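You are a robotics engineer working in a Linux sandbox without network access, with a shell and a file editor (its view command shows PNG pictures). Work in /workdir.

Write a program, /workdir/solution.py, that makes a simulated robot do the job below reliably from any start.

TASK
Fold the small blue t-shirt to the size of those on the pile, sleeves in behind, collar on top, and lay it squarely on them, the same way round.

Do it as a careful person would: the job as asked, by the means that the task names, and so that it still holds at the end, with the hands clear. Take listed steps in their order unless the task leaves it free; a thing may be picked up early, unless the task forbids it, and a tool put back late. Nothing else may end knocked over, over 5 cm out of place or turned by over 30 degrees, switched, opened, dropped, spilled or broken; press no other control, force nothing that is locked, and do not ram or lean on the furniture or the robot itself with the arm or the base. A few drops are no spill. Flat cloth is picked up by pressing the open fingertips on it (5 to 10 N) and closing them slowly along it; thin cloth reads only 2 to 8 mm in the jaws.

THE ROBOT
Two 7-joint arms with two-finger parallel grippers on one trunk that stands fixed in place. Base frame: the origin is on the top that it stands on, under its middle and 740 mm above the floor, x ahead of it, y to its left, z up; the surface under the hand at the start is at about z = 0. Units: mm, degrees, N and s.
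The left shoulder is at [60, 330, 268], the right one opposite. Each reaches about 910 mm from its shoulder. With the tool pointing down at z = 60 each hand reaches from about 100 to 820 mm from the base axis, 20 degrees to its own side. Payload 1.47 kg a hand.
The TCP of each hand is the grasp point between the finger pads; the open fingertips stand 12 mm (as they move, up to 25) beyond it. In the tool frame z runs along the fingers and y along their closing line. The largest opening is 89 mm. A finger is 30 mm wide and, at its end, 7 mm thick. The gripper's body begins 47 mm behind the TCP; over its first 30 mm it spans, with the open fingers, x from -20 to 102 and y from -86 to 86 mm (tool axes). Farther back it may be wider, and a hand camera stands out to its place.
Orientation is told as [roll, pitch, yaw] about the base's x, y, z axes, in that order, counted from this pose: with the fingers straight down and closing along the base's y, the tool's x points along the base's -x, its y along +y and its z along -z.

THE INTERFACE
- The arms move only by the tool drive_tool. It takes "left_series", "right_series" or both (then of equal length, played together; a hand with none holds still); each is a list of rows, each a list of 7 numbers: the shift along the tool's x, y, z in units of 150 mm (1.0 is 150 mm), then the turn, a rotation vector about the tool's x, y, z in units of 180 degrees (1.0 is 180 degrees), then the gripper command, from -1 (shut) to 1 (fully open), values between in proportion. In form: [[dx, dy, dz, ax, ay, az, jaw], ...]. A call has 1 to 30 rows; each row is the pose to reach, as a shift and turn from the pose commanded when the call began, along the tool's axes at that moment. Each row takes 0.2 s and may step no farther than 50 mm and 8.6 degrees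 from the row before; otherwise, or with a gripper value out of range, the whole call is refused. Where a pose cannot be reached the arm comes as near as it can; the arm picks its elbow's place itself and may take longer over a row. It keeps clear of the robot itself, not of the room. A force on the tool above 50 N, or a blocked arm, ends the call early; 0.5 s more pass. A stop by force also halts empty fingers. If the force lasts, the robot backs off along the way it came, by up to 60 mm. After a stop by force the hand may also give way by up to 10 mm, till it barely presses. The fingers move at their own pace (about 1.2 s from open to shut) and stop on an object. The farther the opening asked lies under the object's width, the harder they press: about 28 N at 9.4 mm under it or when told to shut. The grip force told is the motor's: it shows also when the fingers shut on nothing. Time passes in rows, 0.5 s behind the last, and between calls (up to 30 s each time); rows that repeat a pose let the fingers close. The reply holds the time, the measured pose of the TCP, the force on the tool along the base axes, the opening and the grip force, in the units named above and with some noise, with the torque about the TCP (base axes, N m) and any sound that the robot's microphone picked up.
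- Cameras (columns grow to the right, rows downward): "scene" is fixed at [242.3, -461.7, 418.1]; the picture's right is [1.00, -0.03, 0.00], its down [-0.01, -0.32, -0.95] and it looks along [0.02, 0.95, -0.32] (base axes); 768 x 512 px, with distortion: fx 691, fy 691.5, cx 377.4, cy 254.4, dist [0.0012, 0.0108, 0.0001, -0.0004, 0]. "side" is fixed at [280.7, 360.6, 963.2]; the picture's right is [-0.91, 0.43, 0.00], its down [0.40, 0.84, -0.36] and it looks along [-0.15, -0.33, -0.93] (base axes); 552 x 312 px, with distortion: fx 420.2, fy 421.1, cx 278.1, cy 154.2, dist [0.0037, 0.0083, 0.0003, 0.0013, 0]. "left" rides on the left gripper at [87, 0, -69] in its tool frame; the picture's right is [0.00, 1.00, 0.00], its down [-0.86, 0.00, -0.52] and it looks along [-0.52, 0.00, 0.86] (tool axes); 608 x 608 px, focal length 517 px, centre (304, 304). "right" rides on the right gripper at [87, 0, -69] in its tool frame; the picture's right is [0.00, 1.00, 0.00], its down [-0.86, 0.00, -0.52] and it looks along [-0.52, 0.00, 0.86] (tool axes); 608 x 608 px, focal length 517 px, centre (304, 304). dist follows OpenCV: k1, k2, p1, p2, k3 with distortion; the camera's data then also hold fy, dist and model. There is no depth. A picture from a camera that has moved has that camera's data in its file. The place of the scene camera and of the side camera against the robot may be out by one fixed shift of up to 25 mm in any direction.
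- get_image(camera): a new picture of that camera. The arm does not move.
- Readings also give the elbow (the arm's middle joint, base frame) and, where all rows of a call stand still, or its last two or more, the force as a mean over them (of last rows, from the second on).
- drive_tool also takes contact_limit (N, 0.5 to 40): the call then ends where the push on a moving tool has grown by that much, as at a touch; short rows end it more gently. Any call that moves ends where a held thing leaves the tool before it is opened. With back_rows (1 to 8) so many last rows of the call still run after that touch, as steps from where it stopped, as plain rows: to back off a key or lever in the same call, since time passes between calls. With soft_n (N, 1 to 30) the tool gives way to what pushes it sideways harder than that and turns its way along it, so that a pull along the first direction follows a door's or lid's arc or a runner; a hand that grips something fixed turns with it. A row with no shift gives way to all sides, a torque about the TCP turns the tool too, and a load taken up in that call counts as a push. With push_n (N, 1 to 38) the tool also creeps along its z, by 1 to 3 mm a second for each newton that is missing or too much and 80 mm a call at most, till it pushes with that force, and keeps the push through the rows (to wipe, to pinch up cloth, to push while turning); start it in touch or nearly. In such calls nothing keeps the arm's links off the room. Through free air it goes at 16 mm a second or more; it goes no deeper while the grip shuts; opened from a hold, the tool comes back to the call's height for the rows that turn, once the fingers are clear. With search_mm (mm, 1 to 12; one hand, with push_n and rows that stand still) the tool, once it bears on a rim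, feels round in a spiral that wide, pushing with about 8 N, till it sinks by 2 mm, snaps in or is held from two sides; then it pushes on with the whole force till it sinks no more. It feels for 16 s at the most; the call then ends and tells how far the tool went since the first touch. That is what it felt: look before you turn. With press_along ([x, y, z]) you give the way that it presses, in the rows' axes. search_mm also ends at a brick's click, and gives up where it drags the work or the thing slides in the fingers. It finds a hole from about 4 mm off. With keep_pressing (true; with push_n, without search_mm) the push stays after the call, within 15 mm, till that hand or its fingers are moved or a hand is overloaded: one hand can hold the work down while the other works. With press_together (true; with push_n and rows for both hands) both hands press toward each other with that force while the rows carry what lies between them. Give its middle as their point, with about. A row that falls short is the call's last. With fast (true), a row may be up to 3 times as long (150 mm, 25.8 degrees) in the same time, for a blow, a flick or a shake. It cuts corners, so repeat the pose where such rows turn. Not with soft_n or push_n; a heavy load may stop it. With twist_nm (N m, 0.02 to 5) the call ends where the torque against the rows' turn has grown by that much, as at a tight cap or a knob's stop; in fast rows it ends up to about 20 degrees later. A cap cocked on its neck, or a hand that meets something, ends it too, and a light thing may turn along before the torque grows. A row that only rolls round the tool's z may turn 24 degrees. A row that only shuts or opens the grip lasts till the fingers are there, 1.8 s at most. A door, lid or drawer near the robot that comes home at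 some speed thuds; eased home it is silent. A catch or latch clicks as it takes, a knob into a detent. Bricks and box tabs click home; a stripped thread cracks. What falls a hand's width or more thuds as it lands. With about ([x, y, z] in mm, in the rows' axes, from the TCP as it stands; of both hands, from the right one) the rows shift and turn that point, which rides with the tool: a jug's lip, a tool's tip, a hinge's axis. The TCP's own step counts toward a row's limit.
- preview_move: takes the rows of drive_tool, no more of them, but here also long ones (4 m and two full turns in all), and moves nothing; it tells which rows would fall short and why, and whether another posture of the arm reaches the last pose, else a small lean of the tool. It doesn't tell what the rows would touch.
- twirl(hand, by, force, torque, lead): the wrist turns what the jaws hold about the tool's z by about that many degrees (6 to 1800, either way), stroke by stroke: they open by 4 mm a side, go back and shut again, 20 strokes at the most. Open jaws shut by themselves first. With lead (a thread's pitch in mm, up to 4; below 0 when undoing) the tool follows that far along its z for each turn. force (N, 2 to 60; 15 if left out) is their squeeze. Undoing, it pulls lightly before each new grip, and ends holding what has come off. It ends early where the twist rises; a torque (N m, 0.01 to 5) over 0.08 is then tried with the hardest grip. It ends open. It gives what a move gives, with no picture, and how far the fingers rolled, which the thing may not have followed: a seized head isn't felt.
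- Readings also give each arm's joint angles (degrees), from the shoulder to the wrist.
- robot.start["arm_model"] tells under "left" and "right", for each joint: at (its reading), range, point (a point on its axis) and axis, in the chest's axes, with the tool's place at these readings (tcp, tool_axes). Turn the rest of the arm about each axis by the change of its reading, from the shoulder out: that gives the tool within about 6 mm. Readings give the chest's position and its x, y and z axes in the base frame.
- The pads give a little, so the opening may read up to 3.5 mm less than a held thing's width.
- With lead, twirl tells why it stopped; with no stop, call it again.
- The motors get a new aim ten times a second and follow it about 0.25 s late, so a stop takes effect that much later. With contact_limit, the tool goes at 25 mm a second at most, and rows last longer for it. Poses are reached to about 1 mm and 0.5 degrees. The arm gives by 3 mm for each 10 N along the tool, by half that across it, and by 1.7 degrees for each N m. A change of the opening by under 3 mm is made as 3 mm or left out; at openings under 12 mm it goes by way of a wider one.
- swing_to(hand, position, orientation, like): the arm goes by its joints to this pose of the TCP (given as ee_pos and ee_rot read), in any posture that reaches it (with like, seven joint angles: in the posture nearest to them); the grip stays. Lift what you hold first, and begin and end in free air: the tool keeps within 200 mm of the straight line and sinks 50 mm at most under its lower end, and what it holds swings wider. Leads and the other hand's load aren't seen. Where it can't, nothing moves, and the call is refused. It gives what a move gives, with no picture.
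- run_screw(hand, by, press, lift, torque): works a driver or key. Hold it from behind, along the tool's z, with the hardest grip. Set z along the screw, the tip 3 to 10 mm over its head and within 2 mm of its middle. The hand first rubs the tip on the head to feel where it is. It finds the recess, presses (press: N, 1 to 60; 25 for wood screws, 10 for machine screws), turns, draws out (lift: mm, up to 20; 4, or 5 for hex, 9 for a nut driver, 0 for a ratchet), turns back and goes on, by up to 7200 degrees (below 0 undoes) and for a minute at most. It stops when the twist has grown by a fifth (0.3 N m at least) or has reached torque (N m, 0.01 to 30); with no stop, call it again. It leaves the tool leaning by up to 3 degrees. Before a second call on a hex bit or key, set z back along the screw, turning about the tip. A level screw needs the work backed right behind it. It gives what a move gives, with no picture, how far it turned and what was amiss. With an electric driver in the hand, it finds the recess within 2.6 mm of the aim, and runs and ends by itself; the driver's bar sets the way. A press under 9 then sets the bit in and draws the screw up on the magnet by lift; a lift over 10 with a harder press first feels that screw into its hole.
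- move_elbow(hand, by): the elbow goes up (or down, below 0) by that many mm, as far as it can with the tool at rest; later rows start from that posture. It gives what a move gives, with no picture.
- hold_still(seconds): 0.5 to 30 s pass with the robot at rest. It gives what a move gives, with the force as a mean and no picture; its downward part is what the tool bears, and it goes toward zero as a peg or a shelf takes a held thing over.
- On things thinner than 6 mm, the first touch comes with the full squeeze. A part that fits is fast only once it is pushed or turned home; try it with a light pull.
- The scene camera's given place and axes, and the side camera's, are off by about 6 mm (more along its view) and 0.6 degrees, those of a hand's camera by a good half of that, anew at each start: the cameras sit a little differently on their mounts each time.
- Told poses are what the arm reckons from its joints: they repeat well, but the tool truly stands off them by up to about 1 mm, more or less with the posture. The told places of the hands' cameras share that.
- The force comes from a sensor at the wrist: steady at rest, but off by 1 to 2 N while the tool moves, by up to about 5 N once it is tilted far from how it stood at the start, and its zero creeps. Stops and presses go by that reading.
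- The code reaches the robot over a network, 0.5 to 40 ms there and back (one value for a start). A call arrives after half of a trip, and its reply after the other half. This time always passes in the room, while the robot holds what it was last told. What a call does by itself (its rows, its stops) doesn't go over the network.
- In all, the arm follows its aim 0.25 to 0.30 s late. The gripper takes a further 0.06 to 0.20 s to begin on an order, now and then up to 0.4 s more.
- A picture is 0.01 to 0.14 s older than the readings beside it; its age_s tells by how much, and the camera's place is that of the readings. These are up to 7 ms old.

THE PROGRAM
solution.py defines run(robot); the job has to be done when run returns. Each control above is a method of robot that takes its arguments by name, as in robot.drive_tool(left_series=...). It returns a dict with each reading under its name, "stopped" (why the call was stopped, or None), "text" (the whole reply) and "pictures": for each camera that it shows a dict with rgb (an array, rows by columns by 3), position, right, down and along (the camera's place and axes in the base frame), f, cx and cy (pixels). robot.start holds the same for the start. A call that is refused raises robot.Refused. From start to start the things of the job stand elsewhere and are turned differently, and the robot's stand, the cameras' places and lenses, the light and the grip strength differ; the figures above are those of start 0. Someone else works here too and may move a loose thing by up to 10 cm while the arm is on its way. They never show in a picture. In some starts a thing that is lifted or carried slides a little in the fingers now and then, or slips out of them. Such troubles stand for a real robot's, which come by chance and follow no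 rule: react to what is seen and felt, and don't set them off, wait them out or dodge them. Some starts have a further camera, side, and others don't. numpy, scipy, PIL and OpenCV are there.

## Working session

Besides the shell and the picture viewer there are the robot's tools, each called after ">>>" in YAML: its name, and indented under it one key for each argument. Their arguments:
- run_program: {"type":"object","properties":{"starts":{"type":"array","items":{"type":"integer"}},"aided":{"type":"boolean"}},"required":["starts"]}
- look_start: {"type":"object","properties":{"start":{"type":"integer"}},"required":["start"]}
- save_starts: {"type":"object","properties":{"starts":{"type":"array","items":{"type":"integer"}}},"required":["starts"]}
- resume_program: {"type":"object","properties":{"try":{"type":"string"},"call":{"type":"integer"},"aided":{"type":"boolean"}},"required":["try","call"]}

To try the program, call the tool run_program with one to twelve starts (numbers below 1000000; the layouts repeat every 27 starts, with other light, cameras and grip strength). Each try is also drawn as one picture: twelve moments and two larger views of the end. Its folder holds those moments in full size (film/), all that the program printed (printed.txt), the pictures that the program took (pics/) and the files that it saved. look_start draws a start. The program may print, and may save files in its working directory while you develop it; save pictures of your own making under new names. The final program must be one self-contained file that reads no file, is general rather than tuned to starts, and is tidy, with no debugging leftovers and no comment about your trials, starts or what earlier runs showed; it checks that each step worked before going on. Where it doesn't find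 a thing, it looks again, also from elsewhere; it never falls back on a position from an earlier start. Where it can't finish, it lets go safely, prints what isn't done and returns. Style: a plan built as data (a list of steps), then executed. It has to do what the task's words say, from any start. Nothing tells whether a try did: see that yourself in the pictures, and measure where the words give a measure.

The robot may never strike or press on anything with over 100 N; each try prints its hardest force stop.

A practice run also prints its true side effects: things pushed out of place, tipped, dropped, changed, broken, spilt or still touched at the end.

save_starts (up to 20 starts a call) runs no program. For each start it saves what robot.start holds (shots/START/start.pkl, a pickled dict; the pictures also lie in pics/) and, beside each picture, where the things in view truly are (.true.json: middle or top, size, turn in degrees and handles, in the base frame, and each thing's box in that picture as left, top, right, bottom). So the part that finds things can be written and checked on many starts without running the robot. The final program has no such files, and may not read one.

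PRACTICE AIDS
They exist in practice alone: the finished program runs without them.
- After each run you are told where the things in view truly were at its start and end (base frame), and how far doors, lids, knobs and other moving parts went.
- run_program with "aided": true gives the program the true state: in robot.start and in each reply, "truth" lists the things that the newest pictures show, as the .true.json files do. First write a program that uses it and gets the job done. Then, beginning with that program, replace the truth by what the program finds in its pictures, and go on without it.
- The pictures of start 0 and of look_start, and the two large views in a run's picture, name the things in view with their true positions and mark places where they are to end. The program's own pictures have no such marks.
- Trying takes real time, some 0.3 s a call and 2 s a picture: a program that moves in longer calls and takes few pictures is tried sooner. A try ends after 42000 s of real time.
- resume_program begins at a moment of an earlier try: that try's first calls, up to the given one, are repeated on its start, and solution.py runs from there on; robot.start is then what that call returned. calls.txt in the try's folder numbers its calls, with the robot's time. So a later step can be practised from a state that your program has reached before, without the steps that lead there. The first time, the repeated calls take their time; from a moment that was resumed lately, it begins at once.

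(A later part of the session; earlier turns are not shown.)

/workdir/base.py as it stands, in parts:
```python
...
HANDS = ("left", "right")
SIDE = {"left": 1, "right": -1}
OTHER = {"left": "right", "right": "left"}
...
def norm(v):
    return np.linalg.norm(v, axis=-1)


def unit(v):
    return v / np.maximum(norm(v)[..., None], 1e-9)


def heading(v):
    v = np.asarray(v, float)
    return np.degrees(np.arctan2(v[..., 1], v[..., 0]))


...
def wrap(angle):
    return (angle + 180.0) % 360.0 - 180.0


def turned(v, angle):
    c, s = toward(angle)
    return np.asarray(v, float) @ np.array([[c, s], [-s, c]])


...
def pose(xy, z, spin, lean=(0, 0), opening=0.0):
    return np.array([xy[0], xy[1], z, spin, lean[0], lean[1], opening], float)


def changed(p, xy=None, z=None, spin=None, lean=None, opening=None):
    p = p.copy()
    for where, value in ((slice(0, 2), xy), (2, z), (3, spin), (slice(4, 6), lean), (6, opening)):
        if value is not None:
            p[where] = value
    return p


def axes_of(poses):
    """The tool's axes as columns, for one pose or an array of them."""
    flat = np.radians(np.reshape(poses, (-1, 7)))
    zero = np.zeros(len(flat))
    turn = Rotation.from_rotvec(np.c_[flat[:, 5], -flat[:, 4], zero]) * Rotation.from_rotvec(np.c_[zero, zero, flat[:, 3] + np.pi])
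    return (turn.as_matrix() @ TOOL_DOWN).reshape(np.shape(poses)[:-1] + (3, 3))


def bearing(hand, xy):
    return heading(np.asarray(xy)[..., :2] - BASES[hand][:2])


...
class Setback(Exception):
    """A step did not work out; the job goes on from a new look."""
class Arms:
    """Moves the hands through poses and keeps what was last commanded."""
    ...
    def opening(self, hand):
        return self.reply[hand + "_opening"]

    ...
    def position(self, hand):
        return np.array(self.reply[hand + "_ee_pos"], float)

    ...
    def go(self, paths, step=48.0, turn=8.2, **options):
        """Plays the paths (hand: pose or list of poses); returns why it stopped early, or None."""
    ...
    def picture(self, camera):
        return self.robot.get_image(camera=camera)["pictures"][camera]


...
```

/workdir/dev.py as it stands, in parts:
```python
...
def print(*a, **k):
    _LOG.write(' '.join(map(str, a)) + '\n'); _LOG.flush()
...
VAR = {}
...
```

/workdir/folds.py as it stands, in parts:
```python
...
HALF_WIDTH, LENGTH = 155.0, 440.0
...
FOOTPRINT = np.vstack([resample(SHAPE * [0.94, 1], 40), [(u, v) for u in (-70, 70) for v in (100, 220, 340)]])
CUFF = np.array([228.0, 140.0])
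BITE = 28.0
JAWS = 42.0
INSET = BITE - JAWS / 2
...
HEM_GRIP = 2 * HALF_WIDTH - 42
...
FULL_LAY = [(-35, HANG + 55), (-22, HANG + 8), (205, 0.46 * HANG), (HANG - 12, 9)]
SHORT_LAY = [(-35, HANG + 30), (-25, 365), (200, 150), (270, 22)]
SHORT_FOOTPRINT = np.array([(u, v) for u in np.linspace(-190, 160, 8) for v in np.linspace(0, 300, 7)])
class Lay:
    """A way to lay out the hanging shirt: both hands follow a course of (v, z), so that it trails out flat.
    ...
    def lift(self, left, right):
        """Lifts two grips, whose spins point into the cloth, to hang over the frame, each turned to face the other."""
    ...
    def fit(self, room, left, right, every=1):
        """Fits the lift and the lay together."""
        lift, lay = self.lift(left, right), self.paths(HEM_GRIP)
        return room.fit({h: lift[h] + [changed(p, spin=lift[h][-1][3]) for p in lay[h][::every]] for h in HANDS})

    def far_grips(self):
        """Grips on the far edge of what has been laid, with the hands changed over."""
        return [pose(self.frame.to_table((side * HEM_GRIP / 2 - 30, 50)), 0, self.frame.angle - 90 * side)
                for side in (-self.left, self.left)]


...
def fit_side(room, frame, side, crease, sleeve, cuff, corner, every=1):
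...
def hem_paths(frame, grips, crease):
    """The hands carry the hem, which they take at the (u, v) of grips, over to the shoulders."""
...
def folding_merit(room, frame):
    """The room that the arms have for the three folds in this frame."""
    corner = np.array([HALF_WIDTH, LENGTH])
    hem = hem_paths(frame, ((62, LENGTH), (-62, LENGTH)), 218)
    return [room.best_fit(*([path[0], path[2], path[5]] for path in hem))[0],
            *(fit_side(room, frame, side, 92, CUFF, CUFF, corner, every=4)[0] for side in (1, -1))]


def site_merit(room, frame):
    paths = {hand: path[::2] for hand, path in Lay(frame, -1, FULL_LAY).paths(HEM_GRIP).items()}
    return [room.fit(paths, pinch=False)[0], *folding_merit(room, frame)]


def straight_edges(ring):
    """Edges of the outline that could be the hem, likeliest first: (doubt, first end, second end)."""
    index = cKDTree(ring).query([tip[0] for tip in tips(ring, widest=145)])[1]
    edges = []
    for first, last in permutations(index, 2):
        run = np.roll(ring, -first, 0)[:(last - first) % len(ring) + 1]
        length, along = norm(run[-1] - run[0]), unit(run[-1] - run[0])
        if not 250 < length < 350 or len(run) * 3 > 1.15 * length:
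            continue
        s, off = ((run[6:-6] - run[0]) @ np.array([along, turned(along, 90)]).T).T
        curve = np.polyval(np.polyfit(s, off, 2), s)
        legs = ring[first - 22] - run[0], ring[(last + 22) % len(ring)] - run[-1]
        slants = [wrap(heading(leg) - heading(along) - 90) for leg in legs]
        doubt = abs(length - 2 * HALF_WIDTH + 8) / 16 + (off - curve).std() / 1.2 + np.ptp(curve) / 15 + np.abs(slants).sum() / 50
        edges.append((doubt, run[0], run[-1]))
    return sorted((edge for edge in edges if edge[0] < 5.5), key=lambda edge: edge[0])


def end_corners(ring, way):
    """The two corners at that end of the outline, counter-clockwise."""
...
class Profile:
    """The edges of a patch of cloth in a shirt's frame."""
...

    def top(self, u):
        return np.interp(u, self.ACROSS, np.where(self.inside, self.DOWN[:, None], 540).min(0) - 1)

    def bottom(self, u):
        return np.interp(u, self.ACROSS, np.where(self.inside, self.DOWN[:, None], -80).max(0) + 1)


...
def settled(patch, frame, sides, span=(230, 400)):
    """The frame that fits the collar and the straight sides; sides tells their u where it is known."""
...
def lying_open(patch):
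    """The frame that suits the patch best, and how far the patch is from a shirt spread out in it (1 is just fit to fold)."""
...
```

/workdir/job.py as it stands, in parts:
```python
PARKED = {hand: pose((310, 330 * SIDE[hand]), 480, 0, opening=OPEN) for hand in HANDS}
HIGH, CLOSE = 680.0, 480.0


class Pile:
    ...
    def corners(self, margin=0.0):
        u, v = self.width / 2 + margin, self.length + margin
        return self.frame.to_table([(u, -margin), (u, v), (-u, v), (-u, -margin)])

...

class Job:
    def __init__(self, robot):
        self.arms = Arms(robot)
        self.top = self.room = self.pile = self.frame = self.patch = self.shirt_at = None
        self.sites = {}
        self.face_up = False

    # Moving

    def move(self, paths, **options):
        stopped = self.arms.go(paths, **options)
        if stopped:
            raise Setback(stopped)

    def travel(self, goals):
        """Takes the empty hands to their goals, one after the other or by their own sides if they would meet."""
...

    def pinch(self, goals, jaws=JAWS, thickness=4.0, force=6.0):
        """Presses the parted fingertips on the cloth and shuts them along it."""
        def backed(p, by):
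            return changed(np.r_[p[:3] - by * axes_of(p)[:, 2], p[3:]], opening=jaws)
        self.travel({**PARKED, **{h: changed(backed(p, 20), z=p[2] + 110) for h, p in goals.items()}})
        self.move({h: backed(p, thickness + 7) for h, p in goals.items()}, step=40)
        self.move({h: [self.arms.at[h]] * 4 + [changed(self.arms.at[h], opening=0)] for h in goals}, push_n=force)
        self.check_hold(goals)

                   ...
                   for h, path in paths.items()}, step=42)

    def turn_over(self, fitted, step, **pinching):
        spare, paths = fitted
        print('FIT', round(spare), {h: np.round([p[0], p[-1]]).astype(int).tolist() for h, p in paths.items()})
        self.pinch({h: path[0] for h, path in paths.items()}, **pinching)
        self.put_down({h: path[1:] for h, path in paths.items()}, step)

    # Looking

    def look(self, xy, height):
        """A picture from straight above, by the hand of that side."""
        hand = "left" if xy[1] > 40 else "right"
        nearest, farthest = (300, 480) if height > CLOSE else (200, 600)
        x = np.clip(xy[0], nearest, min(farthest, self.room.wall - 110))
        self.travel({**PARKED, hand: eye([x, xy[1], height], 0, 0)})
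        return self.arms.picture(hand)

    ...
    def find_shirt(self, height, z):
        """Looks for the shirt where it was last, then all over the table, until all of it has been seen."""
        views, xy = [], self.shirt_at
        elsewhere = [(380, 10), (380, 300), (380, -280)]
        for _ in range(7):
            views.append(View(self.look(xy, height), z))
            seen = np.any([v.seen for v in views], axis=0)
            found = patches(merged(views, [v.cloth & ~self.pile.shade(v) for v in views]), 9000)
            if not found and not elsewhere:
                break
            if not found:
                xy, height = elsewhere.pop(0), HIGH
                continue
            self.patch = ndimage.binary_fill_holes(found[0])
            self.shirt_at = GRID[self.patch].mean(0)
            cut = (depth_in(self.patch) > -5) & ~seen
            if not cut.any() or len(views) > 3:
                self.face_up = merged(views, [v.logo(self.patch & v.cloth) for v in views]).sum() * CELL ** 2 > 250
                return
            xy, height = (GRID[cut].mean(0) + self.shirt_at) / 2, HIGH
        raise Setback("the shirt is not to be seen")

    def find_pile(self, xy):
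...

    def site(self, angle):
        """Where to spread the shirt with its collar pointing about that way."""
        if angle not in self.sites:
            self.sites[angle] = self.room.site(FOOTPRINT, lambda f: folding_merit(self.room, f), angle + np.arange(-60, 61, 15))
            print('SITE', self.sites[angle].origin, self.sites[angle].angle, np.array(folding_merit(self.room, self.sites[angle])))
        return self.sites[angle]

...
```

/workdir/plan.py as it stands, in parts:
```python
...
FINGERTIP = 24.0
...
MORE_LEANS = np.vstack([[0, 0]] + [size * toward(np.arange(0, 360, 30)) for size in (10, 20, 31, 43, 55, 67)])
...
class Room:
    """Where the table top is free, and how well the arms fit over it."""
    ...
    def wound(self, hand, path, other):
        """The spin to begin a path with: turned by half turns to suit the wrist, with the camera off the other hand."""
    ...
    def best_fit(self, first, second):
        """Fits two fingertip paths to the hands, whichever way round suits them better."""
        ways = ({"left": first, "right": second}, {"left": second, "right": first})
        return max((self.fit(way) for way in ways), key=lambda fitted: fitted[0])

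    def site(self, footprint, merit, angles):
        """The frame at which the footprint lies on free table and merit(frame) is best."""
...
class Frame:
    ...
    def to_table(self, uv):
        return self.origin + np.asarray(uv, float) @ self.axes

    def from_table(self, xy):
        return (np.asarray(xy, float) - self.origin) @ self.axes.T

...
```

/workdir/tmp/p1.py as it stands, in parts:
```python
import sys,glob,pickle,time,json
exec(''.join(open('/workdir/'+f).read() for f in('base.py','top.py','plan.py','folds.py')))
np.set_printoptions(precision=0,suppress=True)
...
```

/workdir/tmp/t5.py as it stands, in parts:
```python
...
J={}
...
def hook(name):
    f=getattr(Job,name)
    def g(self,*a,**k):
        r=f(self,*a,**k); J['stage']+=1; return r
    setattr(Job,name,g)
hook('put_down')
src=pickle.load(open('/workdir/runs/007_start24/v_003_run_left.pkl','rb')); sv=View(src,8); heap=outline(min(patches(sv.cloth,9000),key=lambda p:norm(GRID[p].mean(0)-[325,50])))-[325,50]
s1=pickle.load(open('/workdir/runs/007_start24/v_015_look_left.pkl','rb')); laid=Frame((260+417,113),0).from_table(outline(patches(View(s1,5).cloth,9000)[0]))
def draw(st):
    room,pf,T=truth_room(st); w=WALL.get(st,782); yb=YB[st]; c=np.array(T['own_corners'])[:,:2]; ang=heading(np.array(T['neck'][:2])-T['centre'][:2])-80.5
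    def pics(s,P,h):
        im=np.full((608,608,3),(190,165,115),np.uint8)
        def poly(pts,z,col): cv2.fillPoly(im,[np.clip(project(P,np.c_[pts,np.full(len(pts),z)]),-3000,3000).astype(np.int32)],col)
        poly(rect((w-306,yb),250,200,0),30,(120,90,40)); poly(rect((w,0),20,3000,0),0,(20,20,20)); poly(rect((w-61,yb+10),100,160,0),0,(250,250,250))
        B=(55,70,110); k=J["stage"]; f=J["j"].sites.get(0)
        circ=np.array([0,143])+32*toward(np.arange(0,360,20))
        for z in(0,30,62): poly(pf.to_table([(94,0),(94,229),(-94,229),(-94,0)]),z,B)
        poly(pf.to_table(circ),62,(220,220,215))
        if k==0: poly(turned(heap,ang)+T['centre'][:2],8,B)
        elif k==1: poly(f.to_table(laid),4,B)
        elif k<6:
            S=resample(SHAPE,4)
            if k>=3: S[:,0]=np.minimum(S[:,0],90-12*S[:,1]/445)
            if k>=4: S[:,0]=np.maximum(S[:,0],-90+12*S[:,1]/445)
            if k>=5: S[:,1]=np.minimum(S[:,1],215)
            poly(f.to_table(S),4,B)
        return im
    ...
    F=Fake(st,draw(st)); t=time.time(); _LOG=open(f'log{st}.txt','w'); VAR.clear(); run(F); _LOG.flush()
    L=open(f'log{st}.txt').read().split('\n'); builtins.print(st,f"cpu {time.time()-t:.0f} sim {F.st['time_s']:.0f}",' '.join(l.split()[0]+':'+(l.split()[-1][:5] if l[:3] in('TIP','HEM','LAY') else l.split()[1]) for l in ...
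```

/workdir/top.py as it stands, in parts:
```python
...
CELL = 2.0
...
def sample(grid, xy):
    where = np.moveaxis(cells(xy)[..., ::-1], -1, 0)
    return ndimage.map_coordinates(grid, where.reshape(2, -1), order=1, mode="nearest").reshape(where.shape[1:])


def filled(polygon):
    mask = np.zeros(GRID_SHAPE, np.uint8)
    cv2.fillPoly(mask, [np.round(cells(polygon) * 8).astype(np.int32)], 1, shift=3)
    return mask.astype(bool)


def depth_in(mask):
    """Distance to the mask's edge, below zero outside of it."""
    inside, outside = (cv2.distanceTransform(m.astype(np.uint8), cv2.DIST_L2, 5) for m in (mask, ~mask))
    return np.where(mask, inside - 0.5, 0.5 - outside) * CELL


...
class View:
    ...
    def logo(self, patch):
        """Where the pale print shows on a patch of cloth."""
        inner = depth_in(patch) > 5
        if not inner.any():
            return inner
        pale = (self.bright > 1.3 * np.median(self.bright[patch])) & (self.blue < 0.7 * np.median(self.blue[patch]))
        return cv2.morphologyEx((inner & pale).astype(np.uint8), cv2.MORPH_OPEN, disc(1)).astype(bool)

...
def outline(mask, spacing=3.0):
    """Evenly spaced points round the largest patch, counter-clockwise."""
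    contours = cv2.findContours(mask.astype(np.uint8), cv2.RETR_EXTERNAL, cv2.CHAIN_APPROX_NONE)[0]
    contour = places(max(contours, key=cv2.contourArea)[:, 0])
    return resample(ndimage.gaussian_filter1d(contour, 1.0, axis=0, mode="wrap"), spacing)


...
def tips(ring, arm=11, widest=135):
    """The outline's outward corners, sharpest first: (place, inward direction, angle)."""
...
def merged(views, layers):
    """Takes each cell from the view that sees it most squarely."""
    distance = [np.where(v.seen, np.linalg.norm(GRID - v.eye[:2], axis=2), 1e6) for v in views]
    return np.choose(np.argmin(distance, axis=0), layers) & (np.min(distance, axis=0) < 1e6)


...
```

```bash
cd /workdir && python3 - <<'E'
j=open('job.py').read()
a=j.index('class Job:'); b=j.index('    # Moving')
j=j[:a]+'''class Job:
    def __init__(self, robot):
        self.arms = Arms(robot)
        self.top = self.room = self.pile = self.site = None
        self.frame = self.patch = self.shirt_at = None
        self.face_up, self.print_shows = True, False

'''+j[b:]
a=j.index('    def pinch(self'); b=j.index('    # Looking')
j=j[:a]+'''    def pinch(self, fitted, jaws=JAWS, thickness=4.0, force=6.0):
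        """Presses the parted fingertips on the cloth where the paths begin and shuts them along it; returns the rest of the paths."""
        def backed(p, by):
            return changed(np.r_[p[:3] - by * axes_of(p)[:, 2], p[3:]], opening=jaws)
        spare, paths = fitted
        print('FIT', round(spare), {h: np.round([p[0], p[-1]]).astype(int).tolist() for h, p in paths.items()})
        if spare < TOO_TIGHT:
            raise Setback("the arms have no room for the next move")
        above = {h: changed(backed(path[0], 20), z=path[0][2] + 110) for h, path in paths.items()}
        self.travel({**PARKED, **above})
        if max(norm(self.arms.position(h) - p[:3]) for h, p in above.items()) > 15:
            raise Setback("the hands do not reach the cloth")
        self.move({h: backed(path[0], thickness + 7) for h, path in paths.items()}, step=40)
        self.move({h: [self.arms.at[h]] * 4 + [changed(self.arms.at[h], opening=0)] for h in paths}, push_n=force)
        self.check_hold(paths)
        return {h: path[1:] for h, path in paths.items()}

    def check_hold(self, hands):
        for hand in hands:
            if self.arms.opening(hand) < 1.0:
                raise Setback(f"the {hand} hand holds no cloth")

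    def draw_taut(self, widest):
        """Moves the hands apart until the cloth between them pulls; returns how far apart to keep the fingertips."""
        at = self.arms.at
        line = at["left"][:2] - at["right"][:2]
        slack = max(widest - norm(line), 10) / 2
        taut = self.arms.go({h: changed(at[h], xy=at[h][:2] + SIDE[h] * slack * unit(line)) for h in HANDS}, step=10, contact_limit=2.0)
        self.check_hold(HANDS)
        left, right = (at[h][:3] + FINGERTIP * axes_of(at[h])[:, 2] for h in HANDS)
        return norm(left - right) - (8 if taut else 0)

    def put_down(self, paths, step):
        """Carries the cloth along the paths, parts the fingers, brushes on and rises."""
        self.move({h: [changed(p, opening=0) for p in path[:-1]] for h, path in paths.items()}, step=step)
        self.check_hold(paths)
        self.move({h: [path[-2], path[-1], changed(path[-1], z=path[-1][2] + 30), changed(path[-1], z=path[-1][2] + 110)]
                   for h, path in paths.items()}, step=42)

'''+j[b:]
j=j.replace('''                self.face_up = merged(views, [v.logo(self.patch & v.cloth) for v in views]).sum() * CELL ** 2 > 250
''','''                self.print_shows = merged(views, [v.logo(self.patch & v.cloth) for v in views]).sum() * CELL ** 2 > 250
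''')
j=j.replace("HIGH, CLOSE = 680.0, 480.0\n","HIGH, CLOSE = 680.0, 480.0\nTIGHT, TOO_TIGHT = -12.0, -24.0\n")
a=j.index('    def site(self, angle)')
j=j[:a].rstrip('\n')+'''
        self.site = self.room.site(FOOTPRINT, lambda f: site_merit(self.room, f), np.arange(120, 241, 15))
        print('SITE', self.site.origin, self.site.angle, np.array(site_merit(self.room, self.site)))

    def spread(self):
        """Lifts the shirt by two ends and lays it out, until it lies flat and face down, with its collar toward the robot."""
        laid = by_hem = None
        for lays in range(VAR.get('lays', 4) + 1):
            self.find_shirt(CLOSE if self.patch is None else HIGH, 5.0)
            self.frame, misfit = lying_open(self.patch)
            if self.print_shows or misfit < 2:
                self.face_up = self.print_shows
            profile = Profile(self.patch, self.frame)
            sleeves = min(profile.side(side, np.arange(50, 216, 2.0)).max() for side in (1, -1)) - HALF_WIDTH
            print('STATE', self.patch.sum() * 4, 'up' if self.face_up else 'down', self.print_shows, self.frame.origin, round(self.frame.angle), 'misfit', round(misfit, 2), 'sleeves', sleeves)
            placed = abs(wrap(self.frame.angle - self.site.angle)) < 40 and min(folding_merit(self.room, self.frame)) > TOO_TIGHT + 4
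            if misfit < 1 and placed and not self.face_up and (sleeves > 22 or lays > 2):
                return
            if lays == VAR.get('lays', 4):
                break
            ring = outline(self.patch)
            hems = [(a, b) for _, a, b in straight_edges(ring) if not laid or laid.frame.from_table((a + b) / 2)[1] < 200]
            if misfit < 2 and not (by_hem and lays % 2):
                edge, by_hem = end_corners(ring, self.frame.axes[1]), True
            elif hems and not by_hem:
                edge, by_hem = hems[0], True
            elif laid and lays % 5:
                edge, by_hem = end_corners(ring, -laid.frame.axes[1]), not by_hem
            else:
                edge, by_hem = None, False
            laid = edge and self.lay_out_by_edge(edge, by_hem)
            if not laid:
                laid, by_hem = self.lay_out_by_tips(ring), False
        raise Setback("the shirt does not lie flat")

    def sideways(self, left, right, side):
        """A short lay across the robot's front, after which either hand can take either corner of the far edge."""
        main = Lay(self.site, -1, FULL_LAY)

        def merit(frame):
            lay = Lay(frame, side, SHORT_LAY)
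            return [lay.fit(self.room, left, right, every=2)[0], self.room.fit({h: p[:2] for h, p in main.lift(*lay.far_grips()).items()})[0]]
        frames = []
        for angle in (-90 * side, 90 * side):
            if not frames or min(merit(frames[0])) < 0:
                frames.append(self.room.site(SHORT_FOOTPRINT, merit, angle + np.arange(-30, 31, 15)))
        return Lay(max(frames, key=lambda frame: min(merit(frame))), side, SHORT_LAY)

    def lay_out_by_tips(self, ring):
        """Takes two tips that lie well apart."""
        def merit(pair):
            return -abs(norm(pair[0][0] - pair[1][0]) - 320) - 0.3 * (pair[0][2] + pair[1][2])
        for pair in sorted(combinations(tips(ring, widest=160), 2), key=merit, reverse=True)[:5]:
            grips = sorted((pose(place + 20 * inward, 0, heading(inward)) for place, inward, _ in pair), key=lambda p: -p[1])
            lay = self.sideways(*grips, 1)
            fitted = lay.fit(self.room, *grips)
            print('TIPS', pair[0][0], pair[1][0], lay.frame.origin, round(lay.frame.angle), fitted[0])
            if fitted[0] > TIGHT:
                self.face_up = True
                return self.lay_out(lay, self.pinch(fitted, jaws=50, thickness=8), 400)
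        raise Setback("no two ends of the shirt are within reach")

    def lay_out_by_edge(self, edge, is_hem):
        """Takes the hem or the shoulders so that the right hand has the wearer's left, or else turns the shirt half way there."""
        first, second = edge_grips(self.patch, *edge)
        grips = [first, second] if self.face_up == is_hem else [second, first]
        lay = Lay(self.site, -1, FULL_LAY)
        fitted = lay.fit(self.room, *grips)
        print('HEM', is_hem, *edge, fitted[0])
        if fitted[0] < TOO_TIGHT + 4:
            grips.sort(key=lambda p: -p[1])
            lay = self.sideways(*grips, 1)
            fitted = lay.fit(self.room, *grips)
            if fitted[0] < TIGHT:
                return None
        self.face_up ^= (grips[0] is first) == (lay.left < 0)
        return self.lay_out(lay, self.pinch(fitted), 2 * HALF_WIDTH + (10 if is_hem else 90))

    def lay_out(self, lay, paths, widest):
        """Lifts the pinched shirt, draws it taut and lays it out."""
        self.move({hand: path[:3] for hand, path in paths.items()})
        self.check_hold(HANDS)
        width, spins = self.draw_taut(widest), {h: self.arms.at[h][3] for h in HANDS}
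        spare, paths = self.room.fit(lay.paths(width), spins, pinch=False)
        while spare < 0 and width > HEM_GRIP + 10:
            width -= 20
            spare, paths = self.room.fit(lay.paths(width), spins, pinch=False)
        print('LAY', 0, round(width), spare)
        if spare < TOO_TIGHT:
            raise Setback("there is no room to lay the shirt out")
        self.put_down(paths, 48)
        self.shirt_at = lay.frame.to_table((0, 0.58 * lay.course[-1][0]))
        return lay

    def draw_sleeves(self):
        """Takes both cuffs and draws the sleeves out flat."""
        if not VAR.get('cuffs'):
            return
        profile = Profile(self.patch, self.frame)
        paths = []
        for side in (1, -1):
            u, v = profile.cuff(side)
            course = [(u - INSET, v, 0), (CUFF[0] - BITE - 4, CUFF[1] - 12, 32), (CUFF[0] - BITE + 6, CUFF[1] - 8, 24), (CUFF[0] - BITE + 10, CUFF[1] - 6, 9)]
            paths.append(self.frame.path(np.array(course) * [side, 1, 1], 0))
        self.put_down(self.pinch(self.room.best_fit(*paths)), 20)
        self.find_shirt(HIGH, 5.0)
        self.frame = lying_open(self.patch)[0]
        self.report()

    def fold_side(self, side):
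        profile, crease = Profile(self.patch, self.frame), self.pile.width / 2 + VAR.get('wide', 2)
        hem = profile.bottom(side * (HALF_WIDTH - 25))
        corner = np.array([profile.side(side, hem - 30), hem])
        sleeve = profile.cuff(side)
        print('SIDE', side, 'crease', crease, 'sleeve', sleeve, 'corner', corner)
        cuff = CUFF if sleeve[0] > HALF_WIDTH + 15 else sleeve
        self.put_down(self.pinch(fit_side(self.room, self.frame, side, crease, sleeve, cuff, corner)), 30)
        self.shirt_at = self.frame.to_table((0, 230))
        self.find_shirt(HIGH, 6.0)
        self.frame = settled(self.patch, self.frame, {-1: HALF_WIDTH} if side > 0 else {1: None, -1: None})
        self.report()

    def report(self):
        p = Profile(self.patch, self.frame); v = np.array([50, 100, 150, 200, 260, 320, 380, 420]); u = np.arange(-80, 81, 20)
        print('FRAME', self.frame.origin, round(self.frame.angle, 1), 'L', p.side(1, v), 'R', p.side(-1, v), 'top', p.top(u), 'bottom', p.bottom(u))

    def fold_hem(self):
        profile = Profile(self.patch, self.frame)
        v = profile.bottom(0) - 30
        across = [side * (profile.side(side, v) - 24) for side in (1, -1)]
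        paths = hem_paths(self.frame, [(u, profile.bottom(u)) for u in across], self.pile.length + VAR.get('long', 2))
        self.put_down(self.pinch(self.room.best_fit(*paths), thickness=10, force=8), 36)
        self.shirt_at = self.frame.to_table((0, 115))
        self.find_shirt(CLOSE, 12.0)
        self.frame = settled(self.patch, self.frame, {1: None, -1: None}, (60, 190))
        self.report()

    def stack(self):
        """Both hands lift the packet by the corners of its fold and lay it over onto the pile."""
        profile = Profile(self.patch, self.frame)
        self.pile = pile = self.find_pile(self.pile.middle) or self.pile
        self.room = Room(self.top, filled(pile.corners(5)), pile.height + 5)
        fitted = fit_transfer(self.room, self.frame, profile, pile)
        paths = self.pinch(fitted, jaws=VAR.get('jaws', 50), thickness=14, force=VAR.get('force', 8))
        self.move({h: path[:3] for h, path in paths.items()}, step=36)
        self.check_hold(HANDS)
        self.arms.picture('scene')
        self.put_down({h: path[3:] for h, path in paths.items()}, VAR.get('step', 25))
        self.look(pile.middle, CLOSE)
        self.arms.picture('scene')


PLAN = [
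    ("find the shirt and the pile", Job.survey, ()),
    ("spread the shirt out face down", Job.spread, ()),
    ("draw the sleeves out", Job.draw_sleeves, ()),
    ("fold one side and its sleeve in", Job.fold_side, (1,)),
    ("fold the other side and its sleeve in", Job.fold_side, (-1,)),
    ("fold the hem up", Job.fold_hem, ()),
    ("lay the shirt on the pile", Job.stack, ()),
]


def run(robot):
    job = Job(robot)
    for name, step, arguments in PLAN:
        print('STEP', name)
        step(job, *arguments)
'''
open('job.py','w').write(j)

f=open('folds.py').read()
f=f.replace('''def straight_edges(ring):''','''def fit_transfer(room, frame, profile, pile):
    """Paths that hang the packet by the corners of its fold and trail it over the pile, from the collar's edge on."""
    bite, z = VAR.get('bite', 32), pile.height + 8
    v = np.arange(60, 190, 10)
    left, right = (np.median(profile.side(side, v)) for side in (1, -1))
    middle, half = (left - right) / 2, (left + right) / 2 - VAR.get('inner', 24)
    length = np.median(profile.bottom(middle + np.arange(-60, 61, 10)))
    hang, end = length - bite, (pile.length + length) / 2 - bite
    swing = wrap(pile.frame.angle - frame.angle - 180)
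    best = (-np.inf, None)
    for start, drawback in ((-40, 0), (-5, 8)):
        paths = {}
        for hand in HANDS:
            u = middle - SIDE[hand] * half
            take = frame.path([(u, min(profile.bottom(u), length) - bite + VAR.get('jaws', 50) / 2, 0), (u, 0.8 * hang, 0.7 * hang), (u, 0.7 * hang, z + hang + 50)], 90, lets_go=False)
            course = [(start, z + hang + 45), (start + 12, z + hang - 20), (0.5 * hang, z + 0.62 * hang), (end, z + 18)]
            give = pile.frame.path([(SIDE[hand] * half, v, height) for v, height in course], 90)
            paths[hand] = take + [changed(p, spin=take[0][3] + swing) for p in give]
        outward = {h: room.wound(h, np.array(paths[h]), np.array(paths[OTHER[h]])) for h in HANDS}
        for turns in ((0, 0), (0, 1), (1, 0), (1, 1)):
            if best[0] < 5:
                spins = {h: outward[h] - 180 * turn * np.sign(outward[h] - bearing(h, paths[h][3])) for h, turn in zip(HANDS, turns)}
                spare, fitted = room.fit(paths, spins, leans=MORE_LEANS)
                best = max(best, (spare - drawback, fitted), key=lambda entry: entry[0])
    return best


def edge_grips(patch, first, second):
    """Grips just inside of an edge's two corners, their spins pointing along it."""
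    along, depth = unit(second - first), depth_in(patch)
    inward = turned(along, 90)
    grips = []
    for corner, way in ((first, along), (second, -along)):
        for offset in range(21, 50, 4):
            line = corner + offset * way + np.arange(-25, 40)[:, None] * inward
            edge = line[np.argmax(sample(depth, line) > 0)]
            if sample(depth, edge + BITE * inward) > 12:
                break
        grips.append(pose(edge + INSET * inward, 0, heading(way)))
    return grips


def straight_edges(ring):''')
f=f.replace('''    def top(self, u):''','''    def cuff(self, side):
        """Where to take that side's cuff, a little below its upper corner, with u counted outward."""
        v = np.arange(50, 216, 2.0)
        out = self.side(side, v)
        if out.max() < HALF_WIDTH + 22:
            return np.array([self.side(side, 130), 130])
        upper = v[np.argmax(np.where(out > HALF_WIDTH + 20, out - 0.6 * v, -np.inf))]
        return np.array([self.side(side, upper + 26), upper + 26])

    def top(self, u):''')
open('folds.py','w').write(f)
E
cat > var.py <<'E'

VARIANTS = {24: {}, 12: {'cuffs': 1}, 18: {'bite': 40, 'jaws': 58}, 21: {'cuffs': 1, 'inner': 18}, 22: {'force': 10, 'step': 40}, 3: {'cuffs': 1, 'bite': 24, 'jaws': 44}, 8: {'inner': 32},
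            10: {'cuffs': 1}, 9: {}, 15: {}, 0: {'cuffs': 1}, 11: {}}
E
./mk.sh base.py top.py plan.py folds.py job.py var.py
python3 - <<'E'
t=open('/workdir/tmp/t5.py').read()
t=t.replace('''f=J["j"].sites.get(0)''','''f=J["j"].site; k-=(k>2)*VAR.get("cuffs",0)''')
t=t.replace('''elif k==1: poly(f.to_table(laid),4,B)''','''elif k==1: poly(J["lay"].frame.to_table(np.minimum(laid-[0,60],[999,310])),4,B)''')
t=t.replace("hook('put_down')","""hook('put_down')
_lo=Job.lay_out
def lo(self,lay,*a): J['lay']=lay; return _lo(self,lay,*a)
Job.lay_out=lo""")
t=t.replace("""l.split()[0]+':'+(l.split()[-1][:5] if l[:3] in('TIP','HEM','LAY') else l.split()[1])""","""l.split()[0][:1]+':'+(l.split()[-1][:5] if l[:3] in('TIP','HEM','LAY') else l.split()[1])""")
open('/workdir/tmp/t5.py','w').write(t)
E
(python3 tmp/t5.py 24 12 18 21 22 3 > tmp/o1.txt 2>&1 & python3 tmp/t5.py 8 10 9 15 0 11 > tmp/o2.txt 2>&1; wait); cat tmp/o1.txt tmp/o2.txt
```

```text
24 cpu 7 sim 92 T:21.75 F:22 L:21.75 H:25.0 F:25 L:25.0 F:25 F:21 F:18 F:16 ['SITE [160.7  73.4] 196.26732794971383 [25.  21.8 25.  22.7]']
12 cpu 8 sim 105 T:21.75 F:22 L:21.75 H:25.0 F:25 L:25.0 F:13 F:25 F:22 F:18 F:12 ['SITE [145.1  79.1] 183.26485680049177 [24.7 21.8 25.  23.8]']
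18 cpu 7 sim 95 T:19.30 F:19 L:21.75 H:25.0 F:25 L:25.0 F:25 F:22 F:22 F:12 ['SITE [151.9  79.9] 179.9966897504807 [25.  21.8 25.  25. ]']
21 cpu 7 sim 105 T:19.74 F:20 L:21.75 H:21.47 F:21 L:25.0 F:23 F:25 F:22 F:22 F:18 ['SITE [145.8 100.5] 174.93211426712233 [21.8 21.8 25.  25. ]']
22 cpu 7 sim 92 T:21.75 F:22 L:21.75 H:25.0 F:25 L:25.0 F:24 F:22 F:22 F:17 ['SITE [167.  30.] 180.0 [25. 25. 25. 25.]']
3 cpu 8 sim 104 T:21.75 F:22 L:21.75 H:25.0 F:25 L:25.0 F:14 F:19 F:18 F:22 F:14 ['SITE [166.1 105.4] 170.7732190926931 [25.  21.  19.4 20.6]']
8 cpu 7 sim 94 T:21.75 F:22 L:21.75 H:21.75 F:22 L:21.75 F:25 F:22 F:22 F:11 ['SITE [151.9  57.1] 177.63350550225513 [25.  23.9 25.  25. ]']
10 cpu 8 sim 103 T:18.25 F:18 L:18.25 H:25.0 F:25 L:25.0 F:22 F:22 F:25 F:22 F:6 ['SITE [140.8 -40. ] 176.36807791747333 [25. 25. 25. 25.]']
9 cpu 10 sim 94 T:21.75 F:22 L:21.75 H:21.75 F:22 L:17.61 F:11 F:5 F:18 F:18 ['SITE [137.7 173.4] 174.31970158597184 [21.8 15.6 10.6  8.8]']
15 cpu 20 sim 91 T:20.11 F:20 L:18.5 H:10.32 F:10 L:6.054 F:12 F:6 F:5 F:-9 ['SITE [ 247.5 -103.3] 254.58751748648305 [10.3  6.9 13.1  6.2]']
0 cpu 16 sim 102 T:16.75 F:17 L:20.35 H:13.96 F:14 L:10.31 F:14 F:16 F:8 F:15 F:8 ['SITE [145.3 280.7] 158.43826794467896 [21.6 14.5 15.6  8.1]']
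Traceback (most recent call last):
  File "<string>", line 1143, in run
  File "<string>", line 1095, in run
  File "<string>", line 961, in spread
Setback: the shirt does not lie flat

11 cpu 21 sim 73 T:20.0 F:20 L:21.75 H:6.353 F:6 L:2.498 H:6.353 F:6 L:4.373 H:-1.06 F:-1 L:-0.87 C:Traceback ['SITE [ 88.9 160.5] 186.86158417789173 [ 6.3 13.  -6.8 -6.3]']
```

```bash
cd /workdir && grep -v "^#\|^  " tmp/log11.txt | cut -c1-200 | head -30; grep FIT tmp/log15.txt | tail -1;  grep FIT tmp/log10.txt | tail -1
```

```text
LAYOUT 11 {}
STEP find the shirt and the pile
PILE [410.2 -45.5] -3.062522833389363 188.61599284784887 229.93205034687708 61.432099844812114 1.0004412851851685 wall 776.0
SITE [ 88.9 160.5] 186.86158417789173 [ 6.3 13.  -6.8 -6.3]
STEP spread the shirt out face down
STATE 33676 up False [276.9 234.7] -193 misfit 50.44 sleeves -34.0
TIPS [434.9 336.5] [458.9  72.7] [397.7 107.8] -71 20.0
FIT 20 {'left': [[436, 317, 24, 94, 0, 0, 0], [426, 441, 46, 19, 0, 0, 30]], 'right': [[453, 100, 28, 102, 4, -20, 0], [176, 350, 51, 19, -9, 9, 30]]}
LAY 0 274 21.75
STATE 69512 up False [502.2 471.5] 47 misfit 6.85 sleeves -40.0
HEM True [200.6 183.8] [497.2 205.9] 6.353424072265625
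FIT 6 {'left': [[225, 185, 26, 4, -7, -1, 0], [506, 346, 33, -83, 0, 0, 30]], 'right': [[476, 206, 24, 4, 0, 0, 0], [538, 85, 36, -83, 0, -13, 30]]}
LAY 0 276 2.4988746643066406
STATE 138860 down False [ 89.5 161.3] -173 misfit 1.04 sleeves 88.0
HEM True [541.9  60.8] [506.  363.8] 6.353424072265625
FIT 6 {'left': [[503, 342, 24, -83, 0, 0, 0], [506, 346, 33, -83, 0, 0, 30]], 'right': [[535, 89, 28, -83, 2, -20, 0], [538, 85, 36, -83, 0, -13, 30]]}
LAY 0 272 4.373542785644531
STATE 107632 down False [534.9 206.9] -5 misfit 1.92 sleeves -30.0
HEM False [171.1 415.2] [ 96.8 122.3] -1.0613814062146787
FIT -1 {'left': [[171, 406, 28, -104, -7, -29, 0], [506, 346, 33, -83, 0, 0, 30]], 'right': [[108, 141, 24, 76, 0, 0, 0], [538, 85, 36, 97, 0, -13, 30]]}
LAY 0 272 -0.876901386453028
STATE 71844 up False [536.6 190.6] -6 misfit 20.76 sleeves -60.0
CRASH Traceback (most recent call last):
Setback: the shirt does not lie flat

FIT -9 {'left': [[244, 112, 24, -15, 0, 0, 0], [185, -146, 118, -99, -10, -17, 30]], 'right': [[372, 77, 28, -15, -25, 7, 0], [173, -280, 122, -99, -27, 15, 30]]}
FIT 6 {'left': [[352, 8, 24, -94, 0, 0, 0], [137, -411, 121, -89, -48, -28, 30]], 'right': [[344, -124, 28, -94, 2, 26, 0], [123, -543, 110, -89, 0, 0, 30]]}
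```

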